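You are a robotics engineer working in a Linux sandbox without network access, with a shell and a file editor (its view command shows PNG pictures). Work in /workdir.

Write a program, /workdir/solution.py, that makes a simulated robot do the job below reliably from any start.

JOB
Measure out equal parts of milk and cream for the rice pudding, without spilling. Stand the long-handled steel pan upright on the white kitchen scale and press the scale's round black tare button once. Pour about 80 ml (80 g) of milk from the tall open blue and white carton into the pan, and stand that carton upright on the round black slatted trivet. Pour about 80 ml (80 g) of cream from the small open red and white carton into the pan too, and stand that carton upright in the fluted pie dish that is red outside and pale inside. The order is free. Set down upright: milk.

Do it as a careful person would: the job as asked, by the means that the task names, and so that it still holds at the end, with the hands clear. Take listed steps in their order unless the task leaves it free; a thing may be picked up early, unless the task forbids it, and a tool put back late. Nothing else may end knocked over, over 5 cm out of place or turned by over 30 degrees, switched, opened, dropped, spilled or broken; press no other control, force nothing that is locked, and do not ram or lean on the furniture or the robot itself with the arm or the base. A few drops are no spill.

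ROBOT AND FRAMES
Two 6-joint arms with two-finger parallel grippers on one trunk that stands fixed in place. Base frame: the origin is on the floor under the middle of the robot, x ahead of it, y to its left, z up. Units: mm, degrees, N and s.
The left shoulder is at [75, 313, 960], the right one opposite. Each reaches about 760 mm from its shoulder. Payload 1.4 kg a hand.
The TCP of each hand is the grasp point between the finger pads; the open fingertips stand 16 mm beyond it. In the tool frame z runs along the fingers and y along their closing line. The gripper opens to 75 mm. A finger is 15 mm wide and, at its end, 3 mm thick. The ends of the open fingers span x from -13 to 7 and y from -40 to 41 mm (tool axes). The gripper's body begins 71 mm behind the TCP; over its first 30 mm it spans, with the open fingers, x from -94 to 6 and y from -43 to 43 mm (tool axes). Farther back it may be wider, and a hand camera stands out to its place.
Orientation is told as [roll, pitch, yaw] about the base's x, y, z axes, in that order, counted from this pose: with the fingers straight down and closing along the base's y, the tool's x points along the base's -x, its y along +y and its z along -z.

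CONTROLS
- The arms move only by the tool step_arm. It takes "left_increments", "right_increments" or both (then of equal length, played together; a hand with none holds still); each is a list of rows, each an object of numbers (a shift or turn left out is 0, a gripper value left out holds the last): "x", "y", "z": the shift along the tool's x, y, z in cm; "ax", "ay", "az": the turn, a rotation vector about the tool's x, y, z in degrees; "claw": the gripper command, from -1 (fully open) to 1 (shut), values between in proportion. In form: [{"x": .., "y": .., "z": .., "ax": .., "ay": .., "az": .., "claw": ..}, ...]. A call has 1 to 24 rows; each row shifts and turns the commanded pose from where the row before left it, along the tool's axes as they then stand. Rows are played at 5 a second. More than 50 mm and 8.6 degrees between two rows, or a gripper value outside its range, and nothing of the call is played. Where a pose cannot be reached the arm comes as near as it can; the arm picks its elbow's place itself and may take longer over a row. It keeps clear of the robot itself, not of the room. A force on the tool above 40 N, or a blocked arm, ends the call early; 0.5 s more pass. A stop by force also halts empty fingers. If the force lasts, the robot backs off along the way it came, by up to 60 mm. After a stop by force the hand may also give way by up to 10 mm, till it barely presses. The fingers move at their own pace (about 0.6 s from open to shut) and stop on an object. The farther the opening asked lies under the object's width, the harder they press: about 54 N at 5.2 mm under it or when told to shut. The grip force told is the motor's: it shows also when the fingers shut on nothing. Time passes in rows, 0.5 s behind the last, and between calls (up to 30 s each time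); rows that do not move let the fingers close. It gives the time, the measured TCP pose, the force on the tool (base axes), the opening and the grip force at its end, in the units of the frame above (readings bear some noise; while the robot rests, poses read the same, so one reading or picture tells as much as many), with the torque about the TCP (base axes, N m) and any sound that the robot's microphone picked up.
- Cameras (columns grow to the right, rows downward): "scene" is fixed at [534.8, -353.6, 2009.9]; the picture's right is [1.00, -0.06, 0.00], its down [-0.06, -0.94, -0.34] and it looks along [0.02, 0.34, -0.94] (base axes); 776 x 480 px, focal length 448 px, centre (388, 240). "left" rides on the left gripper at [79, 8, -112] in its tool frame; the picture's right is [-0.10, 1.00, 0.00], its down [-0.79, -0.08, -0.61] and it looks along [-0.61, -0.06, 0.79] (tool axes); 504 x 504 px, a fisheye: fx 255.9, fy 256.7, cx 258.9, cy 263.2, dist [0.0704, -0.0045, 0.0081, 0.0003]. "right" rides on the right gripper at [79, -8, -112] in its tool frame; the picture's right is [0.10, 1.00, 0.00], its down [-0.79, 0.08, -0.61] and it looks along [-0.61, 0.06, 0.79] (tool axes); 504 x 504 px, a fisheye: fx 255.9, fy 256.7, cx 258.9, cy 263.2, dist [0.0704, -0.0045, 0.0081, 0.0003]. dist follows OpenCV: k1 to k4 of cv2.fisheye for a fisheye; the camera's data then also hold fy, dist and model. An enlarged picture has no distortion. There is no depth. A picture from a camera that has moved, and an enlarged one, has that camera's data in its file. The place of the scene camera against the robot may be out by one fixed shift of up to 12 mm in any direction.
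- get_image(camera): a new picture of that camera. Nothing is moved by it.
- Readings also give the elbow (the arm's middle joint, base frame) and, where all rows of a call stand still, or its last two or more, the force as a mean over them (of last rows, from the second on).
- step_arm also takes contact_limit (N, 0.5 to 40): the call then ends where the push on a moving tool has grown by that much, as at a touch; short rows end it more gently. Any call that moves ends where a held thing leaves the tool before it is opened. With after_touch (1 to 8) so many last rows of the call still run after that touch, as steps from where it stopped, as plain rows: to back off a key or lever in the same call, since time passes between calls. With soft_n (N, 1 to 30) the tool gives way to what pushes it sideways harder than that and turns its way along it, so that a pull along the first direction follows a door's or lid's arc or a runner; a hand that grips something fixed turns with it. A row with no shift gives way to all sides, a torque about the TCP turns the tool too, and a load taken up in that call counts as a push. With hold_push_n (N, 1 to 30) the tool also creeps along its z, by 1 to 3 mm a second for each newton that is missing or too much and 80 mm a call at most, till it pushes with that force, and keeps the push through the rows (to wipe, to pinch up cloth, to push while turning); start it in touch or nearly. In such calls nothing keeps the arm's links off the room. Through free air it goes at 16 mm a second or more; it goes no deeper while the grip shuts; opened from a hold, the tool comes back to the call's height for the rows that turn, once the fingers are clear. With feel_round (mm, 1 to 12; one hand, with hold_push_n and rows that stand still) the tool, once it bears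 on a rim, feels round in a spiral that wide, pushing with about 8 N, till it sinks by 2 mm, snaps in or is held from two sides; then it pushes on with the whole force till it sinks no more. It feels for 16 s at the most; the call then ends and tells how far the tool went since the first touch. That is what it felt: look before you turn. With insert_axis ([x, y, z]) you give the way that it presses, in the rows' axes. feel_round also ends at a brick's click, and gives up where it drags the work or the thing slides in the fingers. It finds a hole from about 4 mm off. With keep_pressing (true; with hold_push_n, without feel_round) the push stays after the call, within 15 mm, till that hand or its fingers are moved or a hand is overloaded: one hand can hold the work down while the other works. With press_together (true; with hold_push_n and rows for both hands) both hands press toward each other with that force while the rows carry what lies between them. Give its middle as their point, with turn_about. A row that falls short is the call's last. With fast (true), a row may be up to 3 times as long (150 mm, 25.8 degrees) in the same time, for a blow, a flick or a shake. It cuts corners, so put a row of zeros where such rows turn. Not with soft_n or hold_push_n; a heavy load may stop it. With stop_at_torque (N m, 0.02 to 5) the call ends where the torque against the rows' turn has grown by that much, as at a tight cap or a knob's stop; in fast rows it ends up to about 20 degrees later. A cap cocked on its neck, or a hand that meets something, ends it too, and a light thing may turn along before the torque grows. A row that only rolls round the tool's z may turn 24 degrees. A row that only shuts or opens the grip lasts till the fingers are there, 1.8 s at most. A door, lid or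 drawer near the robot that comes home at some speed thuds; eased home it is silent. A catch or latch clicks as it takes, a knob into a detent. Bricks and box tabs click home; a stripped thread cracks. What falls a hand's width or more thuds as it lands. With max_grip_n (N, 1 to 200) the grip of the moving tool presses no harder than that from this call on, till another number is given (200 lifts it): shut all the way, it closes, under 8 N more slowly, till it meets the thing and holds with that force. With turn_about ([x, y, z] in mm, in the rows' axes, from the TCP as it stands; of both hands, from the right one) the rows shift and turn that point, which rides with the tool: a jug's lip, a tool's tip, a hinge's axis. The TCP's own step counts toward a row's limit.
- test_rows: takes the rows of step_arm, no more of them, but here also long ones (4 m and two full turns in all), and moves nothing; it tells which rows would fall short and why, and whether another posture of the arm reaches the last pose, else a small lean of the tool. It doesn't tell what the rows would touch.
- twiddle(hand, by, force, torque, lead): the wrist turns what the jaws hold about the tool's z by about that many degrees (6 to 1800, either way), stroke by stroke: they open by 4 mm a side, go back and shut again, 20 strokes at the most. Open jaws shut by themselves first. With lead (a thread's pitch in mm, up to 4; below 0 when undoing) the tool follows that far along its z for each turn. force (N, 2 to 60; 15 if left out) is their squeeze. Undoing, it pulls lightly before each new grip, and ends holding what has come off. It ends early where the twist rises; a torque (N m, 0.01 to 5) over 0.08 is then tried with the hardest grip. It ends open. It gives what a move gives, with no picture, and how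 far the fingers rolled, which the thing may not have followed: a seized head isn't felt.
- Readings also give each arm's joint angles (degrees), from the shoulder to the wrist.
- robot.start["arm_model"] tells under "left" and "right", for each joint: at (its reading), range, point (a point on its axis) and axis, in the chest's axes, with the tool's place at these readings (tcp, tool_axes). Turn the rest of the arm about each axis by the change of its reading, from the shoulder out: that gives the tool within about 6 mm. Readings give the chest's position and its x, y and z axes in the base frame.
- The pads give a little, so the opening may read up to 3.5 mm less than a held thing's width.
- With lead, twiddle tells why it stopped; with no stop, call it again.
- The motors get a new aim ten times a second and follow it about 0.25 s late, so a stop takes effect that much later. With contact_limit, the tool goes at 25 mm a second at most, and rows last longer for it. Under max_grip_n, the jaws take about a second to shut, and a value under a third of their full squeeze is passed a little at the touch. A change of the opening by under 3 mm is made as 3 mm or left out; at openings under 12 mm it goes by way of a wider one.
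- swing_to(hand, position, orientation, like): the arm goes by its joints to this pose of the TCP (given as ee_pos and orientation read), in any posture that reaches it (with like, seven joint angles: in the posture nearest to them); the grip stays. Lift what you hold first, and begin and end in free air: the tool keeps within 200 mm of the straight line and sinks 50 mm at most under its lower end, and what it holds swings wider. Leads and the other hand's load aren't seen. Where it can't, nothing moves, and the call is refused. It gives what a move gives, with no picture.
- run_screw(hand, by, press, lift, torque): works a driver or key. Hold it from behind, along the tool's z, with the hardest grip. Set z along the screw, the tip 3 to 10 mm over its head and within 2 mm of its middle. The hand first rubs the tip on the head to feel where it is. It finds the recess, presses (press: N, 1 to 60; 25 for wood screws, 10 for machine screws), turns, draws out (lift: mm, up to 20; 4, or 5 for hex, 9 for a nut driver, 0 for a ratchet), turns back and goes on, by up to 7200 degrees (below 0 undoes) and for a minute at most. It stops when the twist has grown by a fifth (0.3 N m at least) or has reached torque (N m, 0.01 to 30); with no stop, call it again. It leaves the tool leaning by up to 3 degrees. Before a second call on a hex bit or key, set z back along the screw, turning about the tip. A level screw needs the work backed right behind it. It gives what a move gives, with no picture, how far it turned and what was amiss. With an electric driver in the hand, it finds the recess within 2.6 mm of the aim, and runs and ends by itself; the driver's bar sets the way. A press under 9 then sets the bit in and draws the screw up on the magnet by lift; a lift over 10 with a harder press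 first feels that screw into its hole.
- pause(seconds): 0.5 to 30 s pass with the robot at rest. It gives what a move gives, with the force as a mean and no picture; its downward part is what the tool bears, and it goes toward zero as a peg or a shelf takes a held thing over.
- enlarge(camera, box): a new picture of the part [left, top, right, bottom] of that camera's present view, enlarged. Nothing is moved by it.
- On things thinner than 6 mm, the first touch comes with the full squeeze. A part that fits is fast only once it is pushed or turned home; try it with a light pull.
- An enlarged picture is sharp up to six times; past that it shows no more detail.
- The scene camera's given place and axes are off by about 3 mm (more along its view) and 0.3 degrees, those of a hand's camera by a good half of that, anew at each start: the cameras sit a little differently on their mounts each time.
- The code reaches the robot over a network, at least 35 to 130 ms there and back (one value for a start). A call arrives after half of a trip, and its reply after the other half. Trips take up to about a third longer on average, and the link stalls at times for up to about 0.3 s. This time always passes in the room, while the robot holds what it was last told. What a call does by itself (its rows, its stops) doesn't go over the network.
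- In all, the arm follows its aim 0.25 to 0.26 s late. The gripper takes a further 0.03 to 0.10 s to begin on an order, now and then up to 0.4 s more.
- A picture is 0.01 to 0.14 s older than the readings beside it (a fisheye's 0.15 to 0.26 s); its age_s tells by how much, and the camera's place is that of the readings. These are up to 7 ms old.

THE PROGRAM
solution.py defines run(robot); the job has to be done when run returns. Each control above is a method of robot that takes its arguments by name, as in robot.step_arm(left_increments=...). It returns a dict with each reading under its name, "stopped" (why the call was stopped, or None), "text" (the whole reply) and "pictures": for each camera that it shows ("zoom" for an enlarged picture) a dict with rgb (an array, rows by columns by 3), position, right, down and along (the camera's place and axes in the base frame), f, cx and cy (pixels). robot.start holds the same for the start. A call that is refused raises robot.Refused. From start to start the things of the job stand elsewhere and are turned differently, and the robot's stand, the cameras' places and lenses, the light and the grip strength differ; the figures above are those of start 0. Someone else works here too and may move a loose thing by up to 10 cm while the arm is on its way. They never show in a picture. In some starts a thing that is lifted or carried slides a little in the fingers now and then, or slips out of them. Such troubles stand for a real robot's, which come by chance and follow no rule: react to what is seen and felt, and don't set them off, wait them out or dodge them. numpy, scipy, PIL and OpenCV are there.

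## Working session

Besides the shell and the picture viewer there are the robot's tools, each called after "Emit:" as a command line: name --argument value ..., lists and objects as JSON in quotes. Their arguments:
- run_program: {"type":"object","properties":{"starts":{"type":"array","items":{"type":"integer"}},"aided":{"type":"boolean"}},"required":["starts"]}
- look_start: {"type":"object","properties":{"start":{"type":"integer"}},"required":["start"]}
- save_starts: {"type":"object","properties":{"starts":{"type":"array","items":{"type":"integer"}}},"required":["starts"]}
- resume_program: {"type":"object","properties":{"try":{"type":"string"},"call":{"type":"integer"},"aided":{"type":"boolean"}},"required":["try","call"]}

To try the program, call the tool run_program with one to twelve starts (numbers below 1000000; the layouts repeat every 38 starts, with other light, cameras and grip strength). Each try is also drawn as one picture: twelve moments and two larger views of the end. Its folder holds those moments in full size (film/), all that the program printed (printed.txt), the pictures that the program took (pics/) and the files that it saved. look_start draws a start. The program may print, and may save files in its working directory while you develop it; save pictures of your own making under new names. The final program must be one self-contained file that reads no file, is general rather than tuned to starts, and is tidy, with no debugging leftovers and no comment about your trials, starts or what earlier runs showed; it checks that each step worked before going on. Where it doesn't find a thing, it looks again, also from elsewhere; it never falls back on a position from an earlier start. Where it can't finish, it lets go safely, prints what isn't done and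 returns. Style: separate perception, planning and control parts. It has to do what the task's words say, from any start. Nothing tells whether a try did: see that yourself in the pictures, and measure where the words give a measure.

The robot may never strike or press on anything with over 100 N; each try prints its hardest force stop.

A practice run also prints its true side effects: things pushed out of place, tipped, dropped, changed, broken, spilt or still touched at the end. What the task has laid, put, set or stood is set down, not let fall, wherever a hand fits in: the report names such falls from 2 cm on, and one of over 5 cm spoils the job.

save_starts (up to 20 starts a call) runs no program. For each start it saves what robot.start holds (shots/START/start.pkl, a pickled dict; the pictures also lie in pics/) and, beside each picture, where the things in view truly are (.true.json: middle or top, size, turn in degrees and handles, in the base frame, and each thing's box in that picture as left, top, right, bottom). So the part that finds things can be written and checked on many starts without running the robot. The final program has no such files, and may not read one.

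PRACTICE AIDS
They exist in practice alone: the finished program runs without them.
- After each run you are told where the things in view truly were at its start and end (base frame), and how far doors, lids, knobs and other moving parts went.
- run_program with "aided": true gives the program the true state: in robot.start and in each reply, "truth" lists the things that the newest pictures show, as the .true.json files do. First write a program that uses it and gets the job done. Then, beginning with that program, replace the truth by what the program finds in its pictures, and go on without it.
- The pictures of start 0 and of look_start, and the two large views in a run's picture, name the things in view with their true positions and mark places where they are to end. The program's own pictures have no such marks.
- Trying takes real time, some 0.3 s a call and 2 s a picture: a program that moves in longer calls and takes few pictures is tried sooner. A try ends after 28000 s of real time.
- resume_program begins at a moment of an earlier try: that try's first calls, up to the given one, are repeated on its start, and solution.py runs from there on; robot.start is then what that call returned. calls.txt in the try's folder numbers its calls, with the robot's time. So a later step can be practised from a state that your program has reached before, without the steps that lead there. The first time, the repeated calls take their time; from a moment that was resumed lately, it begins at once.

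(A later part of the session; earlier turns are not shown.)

Emit:
run_program --starts '[305,307,308,311,313,329,333,334,335,337,339,341]'

```text
start 305: the program ran to its end; ended at 508 s after 484 calls; force stops 0; side effects: none; picture: runs/040_start305/film.png
truly, at the start (base frame, mm): milk pan middle [483.0, 325.0, 949.0], turned 90.0 degrees; kitchen scale pan top [588.0, -20.0, 918.0], turned -90.0 degrees; kitchen scale tare button middle [484.0, -75.0, 919.0], slid to -0.0 (shut 0.0, open 2.0); milk carton middle [615.0, 172.0, 1016.0], turned 162.0 degrees; trivet middle [615.0, 330.0, 909.0], turned -90.0 degrees; heavy cream carton middle [436.0, -201.0, 966.0], turned 108.0 degrees; pie dish middle [696.0, -294.0, 922.0], turned -103.0 degrees; dish cupboard drawer middle [596.0, -276.0, 779.0], slid to -0.0 (shut 0.0, open 465.0); lid middle [450.0, 650.0, 905.0], turned -90.0 degrees; kitchen scale middle [570.0, -20.0, 909.0], turned -90.0 degrees; right pantry cupboard door middle [401.0, 198.0, 510.0], turned to 0.0 degrees (shut 0.0, open 108.0); slow cooker dial middle [703.0, 350.0, 943.0], turned to 0.0 degrees (shut 0.0, open 180.0); cinnamon sugar jar middle [694.0, 470.0, 981.0], turned -90.0 degrees
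truly, at the end (base frame, mm): milk pan middle [664.0, -22.0, 967.0], turned 0.0 degrees; kitchen scale tare button middle [484.0, -75.0, 919.0], slid to -0.0 (shut 0.0, open 2.0); milk carton middle [623.0, 339.0, 1034.0], turned -165.0 degrees; trivet middle [618.0, 331.0, 909.0], turned -89.0 degrees; heavy cream carton middle [664.0, -284.0, 973.0], turned 66.0 degrees; pie dish middle [696.0, -294.0, 922.0], turned -103.0 degrees; kitchen scale middle [570.0, -20.0, 909.0], turned -90.0 degrees
truly, parts that move: kitchen scale tare button slides from 0 (shut) to 2 (open) mm: -0 at the start, -0 to 2 on the way, -0 at the end; dish cupboard drawer slides from 0 (shut) to 465 (open) mm: -0 at the start, -0 to -0 on the way, -0 at the end; right pantry cupboard door turns from 0 (shut) to 108 (open) degrees: 0 at the start, 0 to 0 on the way, 0 at the end; slow cooker dial turns from 0 (shut) to 180 (open) degrees: 0 at the start, 0 to 0 on the way, 0 at the end
Done: 79 g of milk and 80 g of cream are in the pan.

start 307: the program ran to its end; ended at 512 s after 485 calls; force stops 0; side effects: none; picture: runs/040_start307/film.png
truly, at the start (base frame, mm): milk pan middle [433.0, 275.0, 949.0], turned 90.0 degrees; kitchen scale pan top [538.0, -70.0, 918.0], turned -90.0 degrees; kitchen scale tare button middle [434.0, -125.0, 919.0], slid to -0.0 (shut 0.0, open 2.0); milk carton middle [573.0, 73.0, 1016.0], turned -71.0 degrees; trivet middle [565.0, 280.0, 909.0], turned -90.0 degrees; heavy cream carton middle [392.0, -242.0, 966.0], turned 20.0 degrees; pie dish middle [690.0, -330.0, 922.0], turned 172.0 degrees; lid middle [400.0, 600.0, 905.0], turned -90.0 degrees; slow cooker dial middle [653.0, 300.0, 943.0],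 turned to 0.0 degrees (shut 0.0, open 180.0); cinnamon sugar jar middle [644.0, 420.0, 981.0], turned -90.0 degrees; salt shaker middle [616.0, 556.0, 935.0], turned -90.0 degrees; dish cupboard drawer middle [546.0, -326.0, 779.0], slid to -0.0 (shut 0.0, open 465.0); lid middle [400.0, 700.0, 905.0], turned -90.0 degrees; kitchen scale middle [520.0, -70.0, 909.0], turned -90.0 degrees; wooden spoon middle [752.0, 360.0, 1042.0], turned -5.0 degrees
truly, at the end (base frame, mm): milk pan middle [611.0, -75.0, 967.0], turned -1.0 degrees; kitchen scale pan top [538.0, -70.0, 918.0], turned -90.0 degrees; kitchen scale tare button middle [434.0, -125.0, 919.0], slid to -0.0 (shut 0.0, open 2.0); milk carton middle [567.0, 286.0, 1034.0], turned -65.0 degrees; trivet middle [566.0, 280.0, 909.0], turned -90.0 degrees; heavy cream carton middle [670.0, -336.0, 973.0], turned 24.0 degrees; pie dish middle [690.0, -330.0, 922.0], turned 172.0 degrees; kitchen scale middle [520.0, -70.0, 909.0], turned -90.0 degrees; slow cooker dial middle [653.0, 300.0, 943.0], turned to 0.0 degrees (shut 0.0, open 180.0); cinnamon sugar jar middle [644.0, 420.0, 981.0], turned -90.0 degrees; lid middle [400.0, 600.0, 905.0], turned -90.0 degrees
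truly, parts that move: kitchen scale tare button slides from 0 (shut) to 2 (open) mm: -0 at the start, -0 to 2 on the way, -0 at the end; slow cooker dial turns from 0 (shut) to 180 (open) degrees: 0 at the start, 0 to 0 on the way, 0 at the end; dish cupboard drawer slides from 0 (shut) to 465 (open) mm: -0 at the start, -0 to -0 on the way, -0 at the end; dial turns from 0 (shut) to 355 (open) degrees: 0 at the start, 0 to 0 on the way, 0 at the end
Done: 80 g of milk and 81 g of cream are in the pan.

start 308: the program ran to its end; ended at 633 s after 584 calls; force stops 0; side effects: none; picture: runs/040_start308/film.png
truly, at the start (base frame, mm): milk pan middle [483.0, 125.0, 949.0], turned 90.0 degrees; kitchen scale tare button middle [484.0, -275.0, 919.0], slid to -0.0 (shut 0.0, open 2.0); milk carton middle [621.0, -64.0, 1016.0], turned 13.0 degrees; trivet middle [615.0, 130.0, 909.0], turned -90.0 degrees; heavy cream carton middle [460.0, -391.0, 966.0], turned 166.0 degrees; pie dish middle [735.0, -462.0, 922.0], turned 86.0 degrees; lid middle [450.0, 450.0, 905.0], turned -90.0 degrees; kitchen scale middle [570.0, -220.0, 909.0], turned -90.0 degrees; lid middle [450.0, 550.0, 905.0], turned -90.0 degrees; dish cupboard drawer middle [596.0, -476.0, 779.0], slid to -0.0 (shut 0.0, open 465.0); salt shaker middle [666.0, 406.0, 935.0], turned -90.0 degrees; cinnamon sugar jar middle [694.0, 270.0, 981.0], turned -90.0 degrees; left pantry cupboard door middle [401.0, 448.0, 510.0], turned to 0.0 degrees (shut 0.0, open 108.0); slow cooker dial middle [703.0, 150.0, 943.0], turned to 0.0 degrees (shut 0.0, open 180.0)
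truly, at the end (base frame, mm): milk pan middle [664.0, -214.0, 967.0], turned 7.0 degrees; kitchen scale tare button middle [484.0, -275.0, 919.0], slid to -0.0 (shut 0.0, open 2.0); milk carton middle [620.0, 127.0, 1034.0], turned 38.0 degrees; trivet middle [615.0, 130.0, 909.0], turned -90.0 degrees; heavy cream carton middle [698.0, -470.0, 973.0], turned -169.0 degrees; pie dish middle [735.0, -462.0, 922.0], turned 86.0 degrees; lid middle [450.0, 450.0, 905.0], turned -90.0 degrees; kitchen scale middle [570.0, -220.0, 909.0], turned -90.0 degrees; lid middle [450.0, 550.0, 905.0], turned -90.0 degrees
truly, parts that move: kitchen scale tare button slides from 0 (shut) to 2 (open) mm: -0 at the start, -0 to 2 on the way, -0 at the end; dish cupboard drawer slides from 0 (shut) to 465 (open) mm: -0 at the start, -0 to -0 on the way, -0 at the end; left pantry cupboard door turns from 0 (shut) to 108 (open) degrees: 0 at the start, 0 to 0 on the way, 0 at the end; slow cooker dial turns from 0 (shut) to 180 (open) degrees: 0 at the start, 0 to 0 on the way, 0 at the end
Done: 81 g of milk and 79 g of cream are in the pan.

start 311: the program ran to its end; ended at 611 s after 536 calls; force stops 0; side effects: none; picture: runs/040_start311/film.png
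truly, at the start (base frame, mm): milk pan middle [532.0, 365.0, 949.0], turned 88.0 degrees; kitchen scale tare button middle [584.0, -75.0, 919.0], slid to -0.0 (shut 0.0, open 2.0); milk carton middle [628.0, 127.0, 1016.0], turned -157.0 degrees; trivet middle [715.0, 330.0, 909.0], turned -90.0 degrees; heavy cream carton middle [525.0, -182.0, 966.0], turned -172.0 degrees; pie dish middle [740.0, -309.0, 922.0], turned -87.0 degrees; lid middle [550.0, 650.0, 905.0], turned -90.0 degrees; lid middle [550.0, 750.0, 905.0], turned -90.0 degrees; dish cupboard drawer middle [696.0, -276.0, 779.0], slid to -0.0 (shut 0.0, open 465.0); kitchen scale middle [670.0, -20.0, 909.0], turned -90.0 degrees; left pantry cupboard door middle [501.0, 648.0, 510.0], turned to 0.0 degrees (shut 0.0, open 108.0)
truly, at the end (base frame, mm): milk pan middle [742.0, -16.0, 967.0], turned -3.0 degrees; kitchen scale tare button middle [584.0, -75.0, 919.0], slid to -0.0 (shut 0.0, open 2.0); milk carton middle [713.0, 340.0, 1034.0], turned 159.0 degrees; trivet middle [715.0, 330.0, 909.0], turned -90.0 degrees; heavy cream carton middle [703.0, -310.0, 973.0], turned 179.0 degrees; pie dish middle [740.0, -309.0, 922.0], turned -87.0 degrees
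truly, parts that move: kitchen scale tare button slides from 0 (shut) to 2 (open) mm: -0 at the start, -0 to 2 on the way, -0 at the end; dish cupboard drawer slides from 0 (shut) to 465 (open) mm: -0 at the start, -0 to -0 on the way, -0 at the end; left pantry cupboard door turns from 0 (shut) to 108 (open) degrees: 0 at the start, 0 to 0 on the way, 0 at the end; slow cooker dial turns from 0 (shut) to 180 (open) degrees: 0 at the start, 0 to 0 on the way, 0 at the end
Done: 81 g of milk and 81 g of cream are in the pan.

start 313: the program ran to its end; ended at 591 s after 545 calls; force stops 0; side effects: none; picture: runs/040_start313/film.png
truly, at the start (base frame, mm): milk pan middle [483.0, 325.0, 949.0], turned 90.0 degrees; kitchen scale pan top [588.0, -20.0, 918.0], turned -90.0 degrees; kitchen scale tare button middle [484.0, -75.0, 919.0], slid to -0.0 (shut 0.0, open 2.0); milk carton middle [646.0, 140.0, 1016.0], turned -172.0 degrees; trivet middle [615.0, 330.0, 909.0], turned -90.0 degrees; heavy cream carton middle [472.0, -341.0, 966.0], turned -95.0 degrees; pie dish middle [746.0, -279.0, 922.0], turned 84.0 degrees; lid middle [450.0, 650.0, 905.0], turned -90.0 degrees; lid middle [450.0, 750.0, 905.0], turned -90.0 degrees; dish cupboard drawer middle [596.0, -276.0, 779.0], slid to -0.0 (shut 0.0, open 465.0); salt shaker middle [666.0, 606.0, 935.0], turned -90.0 degrees; kitchen scale middle [570.0, -20.0, 909.0], turned -90.0 degrees; cinnamon sugar jar middle [694.0, 470.0, 981.0], turned -90.0 degrees; left pantry cupboard door middle [401.0, 648.0, 510.0], turned to 0.0 degrees (shut 0.0, open 108.0); slow cooker dial middle [703.0, 350.0, 943.0], turned to 0.0 degrees (shut 0.0, open 180.0); mixing bowl middle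 [711.0, 726.0, 974.0], turned -90.0 degrees
truly, at the end (base frame, mm): milk pan middle [665.0, -27.0, 967.0], turned -5.0 degrees; kitchen scale tare button middle [484.0, -75.0, 919.0], slid to -0.0 (shut 0.0, open 2.0); milk carton middle [622.0, 340.0, 1034.0], turned -150.0 degrees; trivet middle [620.0, 332.0, 909.0], turned -88.0 degrees; heavy cream carton middle [710.0, -282.0, 973.0], turned -88.0 degrees; pie dish middle [746.0, -279.0, 922.0], turned 84.0 degrees
truly, parts that move: kitchen scale tare button slides from 0 (shut) to 2 (open) mm: -0 at the start, -0 to 2 on the way, -0 at the end; dish cupboard drawer slides from 0 (shut) to 465 (open) mm: -0 at the start, -0 to -0 on the way, -0 at the end; left pantry cupboard door turns from 0 (shut) to 108 (open) degrees: 0 at the start, 0 to 0 on the way, 0 at the end; slow cooker dial turns from 0 (shut) to 180 (open) degrees: 0 at the start, 0 to 0 on the way, 0 at the end
Done: 79 g of milk and 79 g of cream are in the pan.

start 329: the program ran to its end; ended at 545 s after 497 calls; force stops 0; side effects: none; picture: runs/040_start329/film.png
truly, at the start (base frame, mm): milk pan middle [583.0, 325.0, 949.0], turned 90.0 degrees; kitchen scale pan top [688.0, -20.0, 918.0], turned -90.0 degrees; kitchen scale tare button middle [584.0, -75.0, 919.0], slid to -0.0 (shut 0.0, open 2.0); milk carton middle [738.0, 153.0, 1016.0], turned -102.0 degrees; trivet middle [715.0, 330.0, 909.0], turned -90.0 degrees; heavy cream carton middle [574.0, -173.0, 966.0], turned -107.0 degrees; pie dish middle [833.0, -305.0, 922.0], turned 78.0 degrees; lid middle [550.0, 650.0, 905.0], turned -90.0 degrees; lid middle [550.0, 750.0, 905.0], turned -90.0 degrees; dish cupboard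 drawer middle [696.0, -276.0, 779.0], slid to -0.0 (shut 0.0, open 465.0); kitchen scale middle [670.0, -20.0, 909.0], turned -90.0 degrees; left pantry cupboard door middle [501.0, 648.0, 510.0], turned to 0.0 degrees (shut 0.0, open 108.0)
truly, at the end (base frame, mm): milk pan middle [749.0, -13.0, 967.0], turned 1.0 degrees; milk carton middle [718.0, 336.0, 1034.0], turned -98.0 degrees; trivet middle [715.0, 330.0, 909.0], turned -90.0 degrees; heavy cream carton middle [782.0, -317.0, 973.0], turned -79.0 degrees; pie dish middle [833.0, -305.0, 922.0], turned 78.0 degrees
truly, parts that move: kitchen scale tare button slides from 0 (shut) to 2 (open) mm: -0 at the start, -0 to 2 on the way, -0 at the end; dish cupboard drawer slides from 0 (shut) to 465 (open) mm: -0 at the start, -0 to -0 on the way, -0 at the end; left pantry cupboard door turns from 0 (shut) to 108 (open) degrees: 0 at the start, 0 to 0 on the way, 0 at the end; slow cooker dial turns from 0 (shut) to 180 (open) degrees: 0 at the start, 0 to 0 on the way, 0 at the end
Done: 80 g of milk and 79 g of cream are in the pan.

start 333: the program ran to its end; ended at 1360 s after 1008 calls; force stops 0; side effects: none; picture: runs/040_start333/film.png
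truly, at the start (base frame, mm): milk pan middle [424.0, 227.0, 949.0], turned 85.0 degrees; kitchen scale pan top [588.0, -70.0, 918.0], turned -90.0 degrees; kitchen scale tare button middle [484.0, -125.0, 919.0], slid to -0.0 (shut 0.0, open 2.0); milk carton middle [603.0, 117.0, 1016.0], turned 175.0 degrees; trivet middle [615.0, 280.0, 909.0], turned -90.0 degrees; heavy cream carton middle [407.0, -275.0, 966.0], turned 145.0 degrees; pie dish middle [655.0, -340.0, 922.0], turned 178.0 degrees; dish cupboard drawer middle [596.0, -326.0, 779.0], slid to -0.0 (shut 0.0, open 465.0); lid middle [450.0, 600.0, 905.0], turned -90.0 degrees; cinnamon sugar jar middle [694.0, 420.0, 981.0], turned -90.0 degrees; kitchen scale middle [570.0, -70.0, 909.0], turned -90.0 degrees; right pantry cupboard door middle [401.0, 148.0, 510.0], turned to 0.0 degrees (shut 0.0, open 108.0); salt shaker middle [666.0, 556.0, 935.0], turned -90.0 degrees
truly, at the end (base frame, mm): milk pan middle [662.0, -64.0, 967.0], turned 5.0 degrees; kitchen scale tare button middle [484.0, -125.0, 919.0], slid to -0.0 (shut 0.0, open 2.0); milk carton middle [603.0, 112.0, 1016.0], turned 163.0 degrees; trivet middle [615.0, 280.0, 909.0], turned -90.0 degrees; heavy cream carton middle [407.0, -275.0, 966.0], turned 145.0 degrees; pie dish middle [655.0, -340.0, 922.0], turned 178.0 degrees; kitchen scale middle [570.0, -70.0, 909.0], turned -90.0 degrees
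truly, parts that move: kitchen scale tare button slides from 0 (shut) to 2 (open) mm: -0 at the start, -0 to 2 on the way, -0 at the end; dish cupboard drawer slides from 0 (shut) to 465 (open) mm: -0 at the start, -0 to -0 on the way, -0 at the end; right pantry cupboard door turns from 0 (shut) to 108 (open) degrees: 0 at the start, 0 to 0 on the way, 0 at the end; slow cooker dial turns from 0 (shut) to 180 (open) degrees: 0 at the start, 0 to 0 on the way, 0 at the end
Stopped: cannot see the milk.
Not done: the milk is not on the trivet; the cream is not on the dish; 0 g of milk are measured out, not 80 g; 0 g of cream are measured out, not 80 g.

start 334: the program ran to its end; ended at 630 s after 555 calls; force stops 0; side effects: none; picture: runs/040_start334/film.png
truly, at the start (base frame, mm): milk pan middle [583.0, 325.0, 949.0], turned 90.0 degrees; kitchen scale pan top [688.0, -20.0, 918.0], turned -90.0 degrees; kitchen scale tare button middle [584.0, -75.0, 919.0], slid to -0.0 (shut 0.0, open 2.0); milk carton middle [706.0, 186.0, 1016.0], turned 86.0 degrees; trivet middle [715.0, 330.0, 909.0], turned -90.0 degrees; heavy cream carton middle [519.0, -202.0, 966.0], turned 52.0 degrees; pie dish middle [792.0, -293.0, 922.0], turned 17.0 degrees; lid middle [550.0, 650.0, 905.0], turned -90.0 degrees; lid middle [550.0, 750.0, 905.0], turned -90.0 degrees; dish cupboard drawer middle [696.0, -276.0, 779.0], slid to -0.0 (shut 0.0, open 465.0); kitchen scale middle [670.0, -20.0, 909.0], turned -90.0 degrees; left pantry cupboard door middle [501.0, 648.0, 510.0], turned to 0.0 degrees (shut 0.0, open 108.0)
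truly, at the end (base frame, mm): milk pan middle [740.0, -8.0, 967.0], turned 2.0 degrees; kitchen scale tare button middle [584.0, -75.0, 919.0], slid to -0.0 (shut 0.0, open 2.0); milk carton middle [716.0, 342.0, 1034.0], turned 68.0 degrees; trivet middle [715.0, 330.0, 909.0], turned -90.0 degrees; heavy cream carton middle [743.0, -294.0, 973.0], turned 87.0 degrees; pie dish middle [792.0, -293.0, 922.0], turned 17.0 degrees
truly, parts that move: kitchen scale tare button slides from 0 (shut) to 2 (open) mm: -0 at the start, -0 to 2 on the way, -0 at the end; dish cupboard drawer slides from 0 (shut) to 465 (open) mm: -0 at the start, -0 to -0 on the way, -0 at the end; left pantry cupboard door turns from 0 (shut) to 108 (open) degrees: 0 at the start, 0 to 0 on the way, 0 at the end; slow cooker dial turns from 0 (shut) to 180 (open) degrees: 0 at the start, 0 to 0 on the way, 0 at the end
Done: 81 g of milk and 80 g of cream are in the pan.

start 335: the program ran to its end; ended at 559 s after 492 calls; force stops 0; side effects: none; picture: runs/040_start335/film.png
truly, at the start (base frame, mm): milk pan middle [433.0, 275.0, 949.0], turned 90.0 degrees; kitchen scale pan top [538.0, -70.0, 918.0], turned -90.0 degrees; kitchen scale tare button middle [434.0, -125.0, 919.0], slid to -0.0 (shut 0.0, open 2.0); milk carton middle [521.0, 68.0, 1016.0], turned -89.0 degrees; trivet middle [565.0, 280.0, 909.0], turned -90.0 degrees; heavy cream carton middle [443.0, -246.0, 966.0], turned 30.0 degrees; pie dish middle [659.0, -322.0, 922.0], turned -3.0 degrees; lid middle [400.0, 600.0, 905.0], turned -90.0 degrees; slow cooker dial middle [653.0, 300.0, 943.0], turned to 0.0 degrees (shut 0.0, open 180.0); cinnamon sugar jar middle [644.0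, 420.0, 981.0], turned -90.0 degrees; salt shaker middle [616.0, 556.0, 935.0], turned -90.0 degrees; dish cupboard drawer middle [546.0, -326.0, 779.0], slid to -0.0 (shut 0.0, open 465.0); lid middle [400.0, 700.0, 905.0], turned -90.0 degrees; kitchen scale middle [520.0, -70.0, 909.0], turned -90.0 degrees; wooden spoon middle [752.0, 360.0, 1042.0], turned -5.0 degrees
truly, at the end (base frame, mm): milk pan middle [613.0, -55.0, 967.0], turned 14.0 degrees; kitchen scale pan top [538.0, -70.0, 918.0], turned -90.0 degrees; kitchen scale tare button middle [434.0, -125.0, 919.0], slid to -0.0 (shut 0.0, open 2.0); milk carton middle [566.0, 287.0, 1034.0], turned -104.0 degrees; trivet middle [567.0, 281.0, 909.0], turned -89.0 degrees; heavy cream carton middle [623.0, -319.0, 973.0], turned -2.0 degrees; pie dish middle [659.0, -322.0, 922.0], turned -3.0 degrees; kitchen scale middle [520.0, -70.0, 909.0], turned -90.0 degrees; slow cooker dial middle [653.0, 300.0, 943.0], turned to 0.0 degrees (shut 0.0, open 180.0); cinnamon sugar jar middle [644.0, 420.0, 981.0], turned -90.0 degrees
truly, parts that move: kitchen scale tare button slides from 0 (shut) to 2 (open) mm: -0 at the start, -0 to 2 on the way, -0 at the end; slow cooker dial turns from 0 (shut) to 180 (open) degrees: 0 at the start, 0 to 0 on the way, 0 at the end; dish cupboard drawer slides from 0 (shut) to 465 (open) mm: -0 at the start, -0 to -0 on the way, -0 at the end
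Done: 80 g of milk and 81 g of cream are in the pan.

start 337: the program ran to its end; ended at 524 s after 504 calls; force stops 0; side effects: none; picture: runs/040_start337/film.png
truly, at the start (base frame, mm): milk pan middle [483.0, 325.0, 949.0], turned 90.0 degrees; kitchen scale pan top [588.0, -20.0, 918.0], turned -90.0 degrees; kitchen scale tare button middle [484.0, -75.0, 919.0], slid to -0.0 (shut 0.0, open 2.0); milk carton middle [649.0, 149.0, 1016.0], turned 177.0 degrees; trivet middle [615.0, 330.0, 909.0], turned -90.0 degrees; heavy cream carton middle [492.0, -290.0, 966.0], turned -93.0 degrees; pie dish middle [709.0, -264.0, 922.0], turned 90.0 degrees; lid middle [450.0, 650.0, 905.0], turned -90.0 degrees; lid middle [450.0, 750.0, 905.0], turned -90.0 degrees; dish cupboard drawer middle [596.0, -276.0, 779.0], slid to -0.0 (shut 0.0, open 465.0); salt shaker middle [666.0, 606.0, 935.0], turned -90.0 degrees; kitchen scale middle [570.0, -20.0, 909.0], turned -90.0 degrees; cinnamon sugar jar middle [694.0, 470.0, 981.0], turned -90.0 degrees; left pantry cupboard door middle [401.0, 648.0, 510.0], turned to 0.0 degrees (shut 0.0, open 108.0); slow cooker dial middle [703.0, 350.0, 943.0], turned to 0.0 degrees (shut 0.0, open 180.0); mixing bowl middle [711.0, 726.0, 974.0], turned -90.0 degrees
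truly, at the end (base frame, mm): milk pan middle [660.0, -24.0, 967.0], turned 0.0 degrees; kitchen scale pan top [588.0, -20.0, 918.0], turned -90.0 degrees; kitchen scale tare button middle [484.0, -75.0, 919.0], slid to -0.0 (shut 0.0, open 2.0); milk carton middle [619.0, 339.0, 1034.0], turned 159.0 degrees; trivet middle [618.0, 331.0, 909.0], turned -89.0 degrees; heavy cream carton middle [677.0, -253.0, 973.0], turned -113.0 degrees; pie dish middle [709.0, -264.0, 922.0], turned 90.0 degrees
truly, parts that move: kitchen scale tare button slides from 0 (shut) to 2 (open) mm: -0 at the start, -0 to 2 on the way, -0 at the end; dish cupboard drawer slides from 0 (shut) to 465 (open) mm: -0 at the start, -0 to -0 on the way, -0 at the end; left pantry cupboard door turns from 0 (shut) to 108 (open) degrees: 0 at the start, 0 to 0 on the way, 0 at the end; slow cooker dial turns from 0 (shut) to 180 (open) degrees: 0 at the start, 0 to 0 on the way, 0 at the end
Done: 79 g of milk and 79 g of cream are in the pan.

start 339: the program ran to its end; ended at 503 s after 487 calls; force stops 0; side effects: none; picture: runs/040_start339/film.png
truly, at the start (base frame, mm): milk pan middle [483.0, 325.0, 949.0], turned 90.0 degrees; kitchen scale pan top [588.0, -20.0, 918.0], turned -90.0 degrees; kitchen scale tare button middle [484.0, -75.0, 919.0], slid to -0.0 (shut 0.0, open 2.0); milk carton middle [584.0, 124.0, 1016.0], turned 93.0 degrees; trivet middle [615.0, 330.0, 909.0], turned -90.0 degrees; heavy cream carton middle [510.0, -178.0, 966.0], turned -2.0 degrees; pie dish middle [734.0, -298.0, 922.0], turned 84.0 degrees; lid middle [450.0, 750.0, 905.0], turned -90.0 degrees; dish cupboard drawer middle [596.0, -276.0, 779.0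], slid to -0.0 (shut 0.0, open 465.0); kitchen scale middle [570.0, -20.0, 909.0], turned -90.0 degrees; left pantry cupboard door middle [401.0, 648.0, 510.0], turned to 0.0 degrees (shut 0.0, open 108.0); cinnamon sugar jar middle [694.0, 470.0, 981.0], turned -90.0 degrees; mixing bowl middle [711.0, 726.0, 974.0], turned -90.0 degrees; mesh strainer middle [670.0, 759.0, 1018.0], turned -38.0 degrees; slow cooker dial middle [703.0, 350.0, 943.0], turned to 0.0 degrees (shut 0.0, open 180.0)
truly, at the end (base frame, mm): milk pan middle [663.0, -28.0, 967.0], turned -1.0 degrees; kitchen scale tare button middle [484.0, -75.0, 919.0], slid to -0.0 (shut 0.0, open 2.0); milk carton middle [619.0, 339.0, 1034.0], turned 70.0 degrees; trivet middle [619.0, 332.0, 909.0], turned -89.0 degrees; heavy cream carton middle [713.0, -295.0, 973.0], turned -12.0 degrees; pie dish middle [734.0, -298.0, 922.0], turned 84.0 degrees
truly, parts that move: kitchen scale tare button slides from 0 (shut) to 2 (open) mm: -0 at the start, -0 to 2 on the way, -0 at the end; dish cupboard drawer slides from 0 (shut) to 465 (open) mm: -0 at the start, -0 to -0 on the way, -0 at the end; left pantry cupboard door turns from 0 (shut) to 108 (open) degrees: 0 at the start, 0 to 0 on the way, 0 at the end; slow cooker dial turns from 0 (shut) to 180 (open) degrees: 0 at the start, 0 to 0 on the way, 0 at the end
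Done: 81 g of milk and 82 g of cream are in the pan.

start 341: the program ran to its end; ended at 576 s after 502 calls; force stops 0; side effects: none; picture: runs/040_start341/film.png
truly, at the start (base frame, mm): milk pan middle [483.0, 225.0, 949.0], turned 90.0 degrees; kitchen scale pan top [588.0, -120.0, 918.0], turned -90.0 degrees; kitchen scale tare button middle [484.0, -175.0, 919.0], slid to -0.0 (shut 0.0, open 2.0); milk carton middle [628.0, 27.0, 1016.0], turned 25.0 degrees; trivet middle [615.0, 230.0, 909.0], turned -90.0 degrees; heavy cream carton middle [485.0, -358.0, 966.0], turned 148.0 degrees; pie dish middle [685.0, -401.0, 922.0], turned 169.0 degrees; lid middle [450.0, 550.0, 905.0], turned -90.0 degrees; dish cupboard drawer middle [596.0, -376.0, 779.0], slid to -0.0 (shut 0.0, open 465.0); kitchen scale middle [570.0, -120.0, 909.0], turned -90.0 degrees; lid middle [450.0, 650.0, 905.0], turned -90.0 degrees; cinnamon sugar jar middle [694.0, 370.0, 981.0], turned -90.0 degrees; slow cooker dial middle [703.0, 250.0, 943.0], turned to 0.0 degrees (shut 0.0, open 180.0); salt shaker middle [666.0, 506.0, 935.0], turned -90.0 degrees; right pantry cupboard door middle [401.0, 98.0, 510.0], turned to 0.0 degrees (shut 0.0, open 108.0)
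truly, at the end (base frame, mm): milk pan middle [663.0, -112.0, 967.0], turned 8.0 degrees; kitchen scale tare button middle [484.0, -175.0, 919.0], slid to -0.0 (shut 0.0, open 2.0); milk carton middle [618.0, 240.0, 1034.0], turned -44.0 degrees; trivet middle [615.0, 230.0, 909.0], turned -90.0 degrees; heavy cream carton middle [656.0, -373.0, 973.0], turned 134.0 degrees; pie dish middle [685.0, -401.0, 922.0], turned 169.0 degrees; kitchen scale middle [570.0, -120.0, 909.0], turned -90.0 degrees; lid middle [450.0, 550.0, 905.0], turned -90.0 degrees
truly, parts that move: kitchen scale tare button slides from 0 (shut) to 2 (open) mm: -0 at the start, -0 to 2 on the way, -0 at the end; dish cupboard drawer slides from 0 (shut) to 465 (open) mm: -0 at the start, -0 to -0 on the way, -0 at the end; slow cooker dial turns from 0 (shut) to 180 (open) degrees: 0 at the start, 0 to 0 on the way, 0 at the end; right pantry cupboard door turns from 0 (shut) to 108 (open) degrees: 0 at the start, 0 to 0 on the way, 0 at the end
Done: 78 g of milk and 82 g of cream are in the pan.
```

```bash
cd /workdir; ls; wc -l src/*; grep '!!!\|STOPPED\|NEED' runs/040_start*/log.txt | cut -c1-220 | head -80
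```

```text
__pycache__
bed.py
build.sh
cam1.py
cam2.py
cam3.py
cam4.py
cam5.py
cam6.py
cam7.py
cam8.py
chain.py
cmdoff.py
crop.py
crop2.py
dev
devsol.py
dry.py
e1.py
e10.py
e2.py
e3.py
e4.py
e5.py
e6.py
e7.py
e8.py
e9.py
ed.py
ed1.py
ed2.py
ed3.py
err1.py
est.py
f1.py
f10.py
f2.py
f3.py
f4.py
f5.py
f6.py
f7.py
f8.py
f9.py
feas.py
fin.py
fr.py
g1.py
g2.py
g3.py
g4.py
g5.py
g6.py
h1.py
h2.py
h3.py
h4.py
h5.py
h6.py
k0.py
lg.sh
lk.py
lk2.py
meas.py
mon.sh
mont.py
moves.py
o0.txt
o1.txt
ocr0.py
ocr1.py
ocr2.py
off.py
osc.py
p1.py
p2.py
pics
plan0.py
plan1.py
plan2.py
q1.py
q2.py
q3.py
q4.py
q5.py
q6.py
q7.py
q8.py
rs.sh
runs
sfm0.py
sfm1.py
sfm2.py
shape.py
shots
sim.py
sol.py
solution.py
src
src_015
src_019
src_023
src_024
src_028
src_031
src_033
src_040
start0
summ.py
t1.py
t10.py
t11.py
t12.py
t13.py
t2.py
t3.py
t4.py
t5.py
t6.py
t7.py
t7b.py
t8.py
t9.py
v
   204 src/a_geometry.py
   156 src/b_models.py
   587 src/c_perception.py
    57 src/d_display.py
   406 src/e_planning.py
   241 src/f_control.py
   454 src/g_job.py
  2105 total
runs/040_start307/log.txt:472 497.9   NEED cream
runs/040_start308/log.txt:103 142.7 !!! Lost pan
runs/040_start308/log.txt:152 209.0 !!! Lost pan
runs/040_start308/log.txt:159 216.4 !!! Lost pan
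runs/040_start308/log.txt:170 230.7 !!! Lost pan
runs/040_start308/log.txt:517 548.2 !!! Lost pan
runs/040_start308/log.txt:567 612.6   NEED cream
runs/040_start311/log.txt:170 239.3 !!! Lost trivet
runs/040_start313/log.txt: 69 104.3 STOPPED stopped in row 6 (left hand): the held thing left the tool; the commanded pose is now the measured one time: 104.3
runs/040_start313/log.txt: 70 105.0 !!! Lost pan
runs/040_start313/log.txt:532 576.6   NEED cream
runs/040_start329/log.txt:484 529.6   NEED cream
runs/040_start333/log.txt:163 223.9 !!! Lost milk
runs/040_start333/log.txt:198 272.2 !!! Lost milk
runs/040_start333/log.txt:240 325.0 !!! Lost milk
runs/040_start333/log.txt:282 378.3 !!! Lost milk
runs/040_start333/log.txt:325 433.9 !!! Lost milk
runs/040_start333/log.txt:368 493.2 !!! Lost milk
runs/040_start333/log.txt:414 557.2 !!! Lost milk
runs/040_start333/log.txt:456 615.7 !!! Lost milk
runs/040_start333/log.txt:498 673.8 !!! Lost milk
runs/040_start333/log.txt:541 731.1 !!! Lost milk
runs/040_start333/log.txt:583 788.1 !!! Lost milk
runs/040_start333/log.txt:625 847.1 !!! Lost milk
runs/040_start333/log.txt:667 903.1 !!! Lost milk
runs/040_start333/log.txt:709 959.8 !!! Lost milk
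runs/040_start333/log.txt:751 1015.7 !!! Lost milk
runs/040_start333/log.txt:793 1070.9 !!! Lost milk
runs/040_start333/log.txt:835 1125.1 !!! Lost milk
runs/040_start333/log.txt:877 1179.8 !!! Lost milk
runs/040_start333/log.txt:920 1235.1 !!! Lost milk
runs/040_start333/log.txt:962 1291.5 !!! Lost milk
runs/040_start333/log.txt:998 1342.4 !!! Lost milk
runs/040_start334/log.txt:497 530.9   NEED cream
runs/040_start334/log.txt:503 535.7 !!! Lost cream
runs/040_start335/log.txt:479 542.5   NEED cream
runs/040_start341/log.txt:149 218.9   NEED milk
runs/040_start341/log.txt:489 560.1   NEED cream
```

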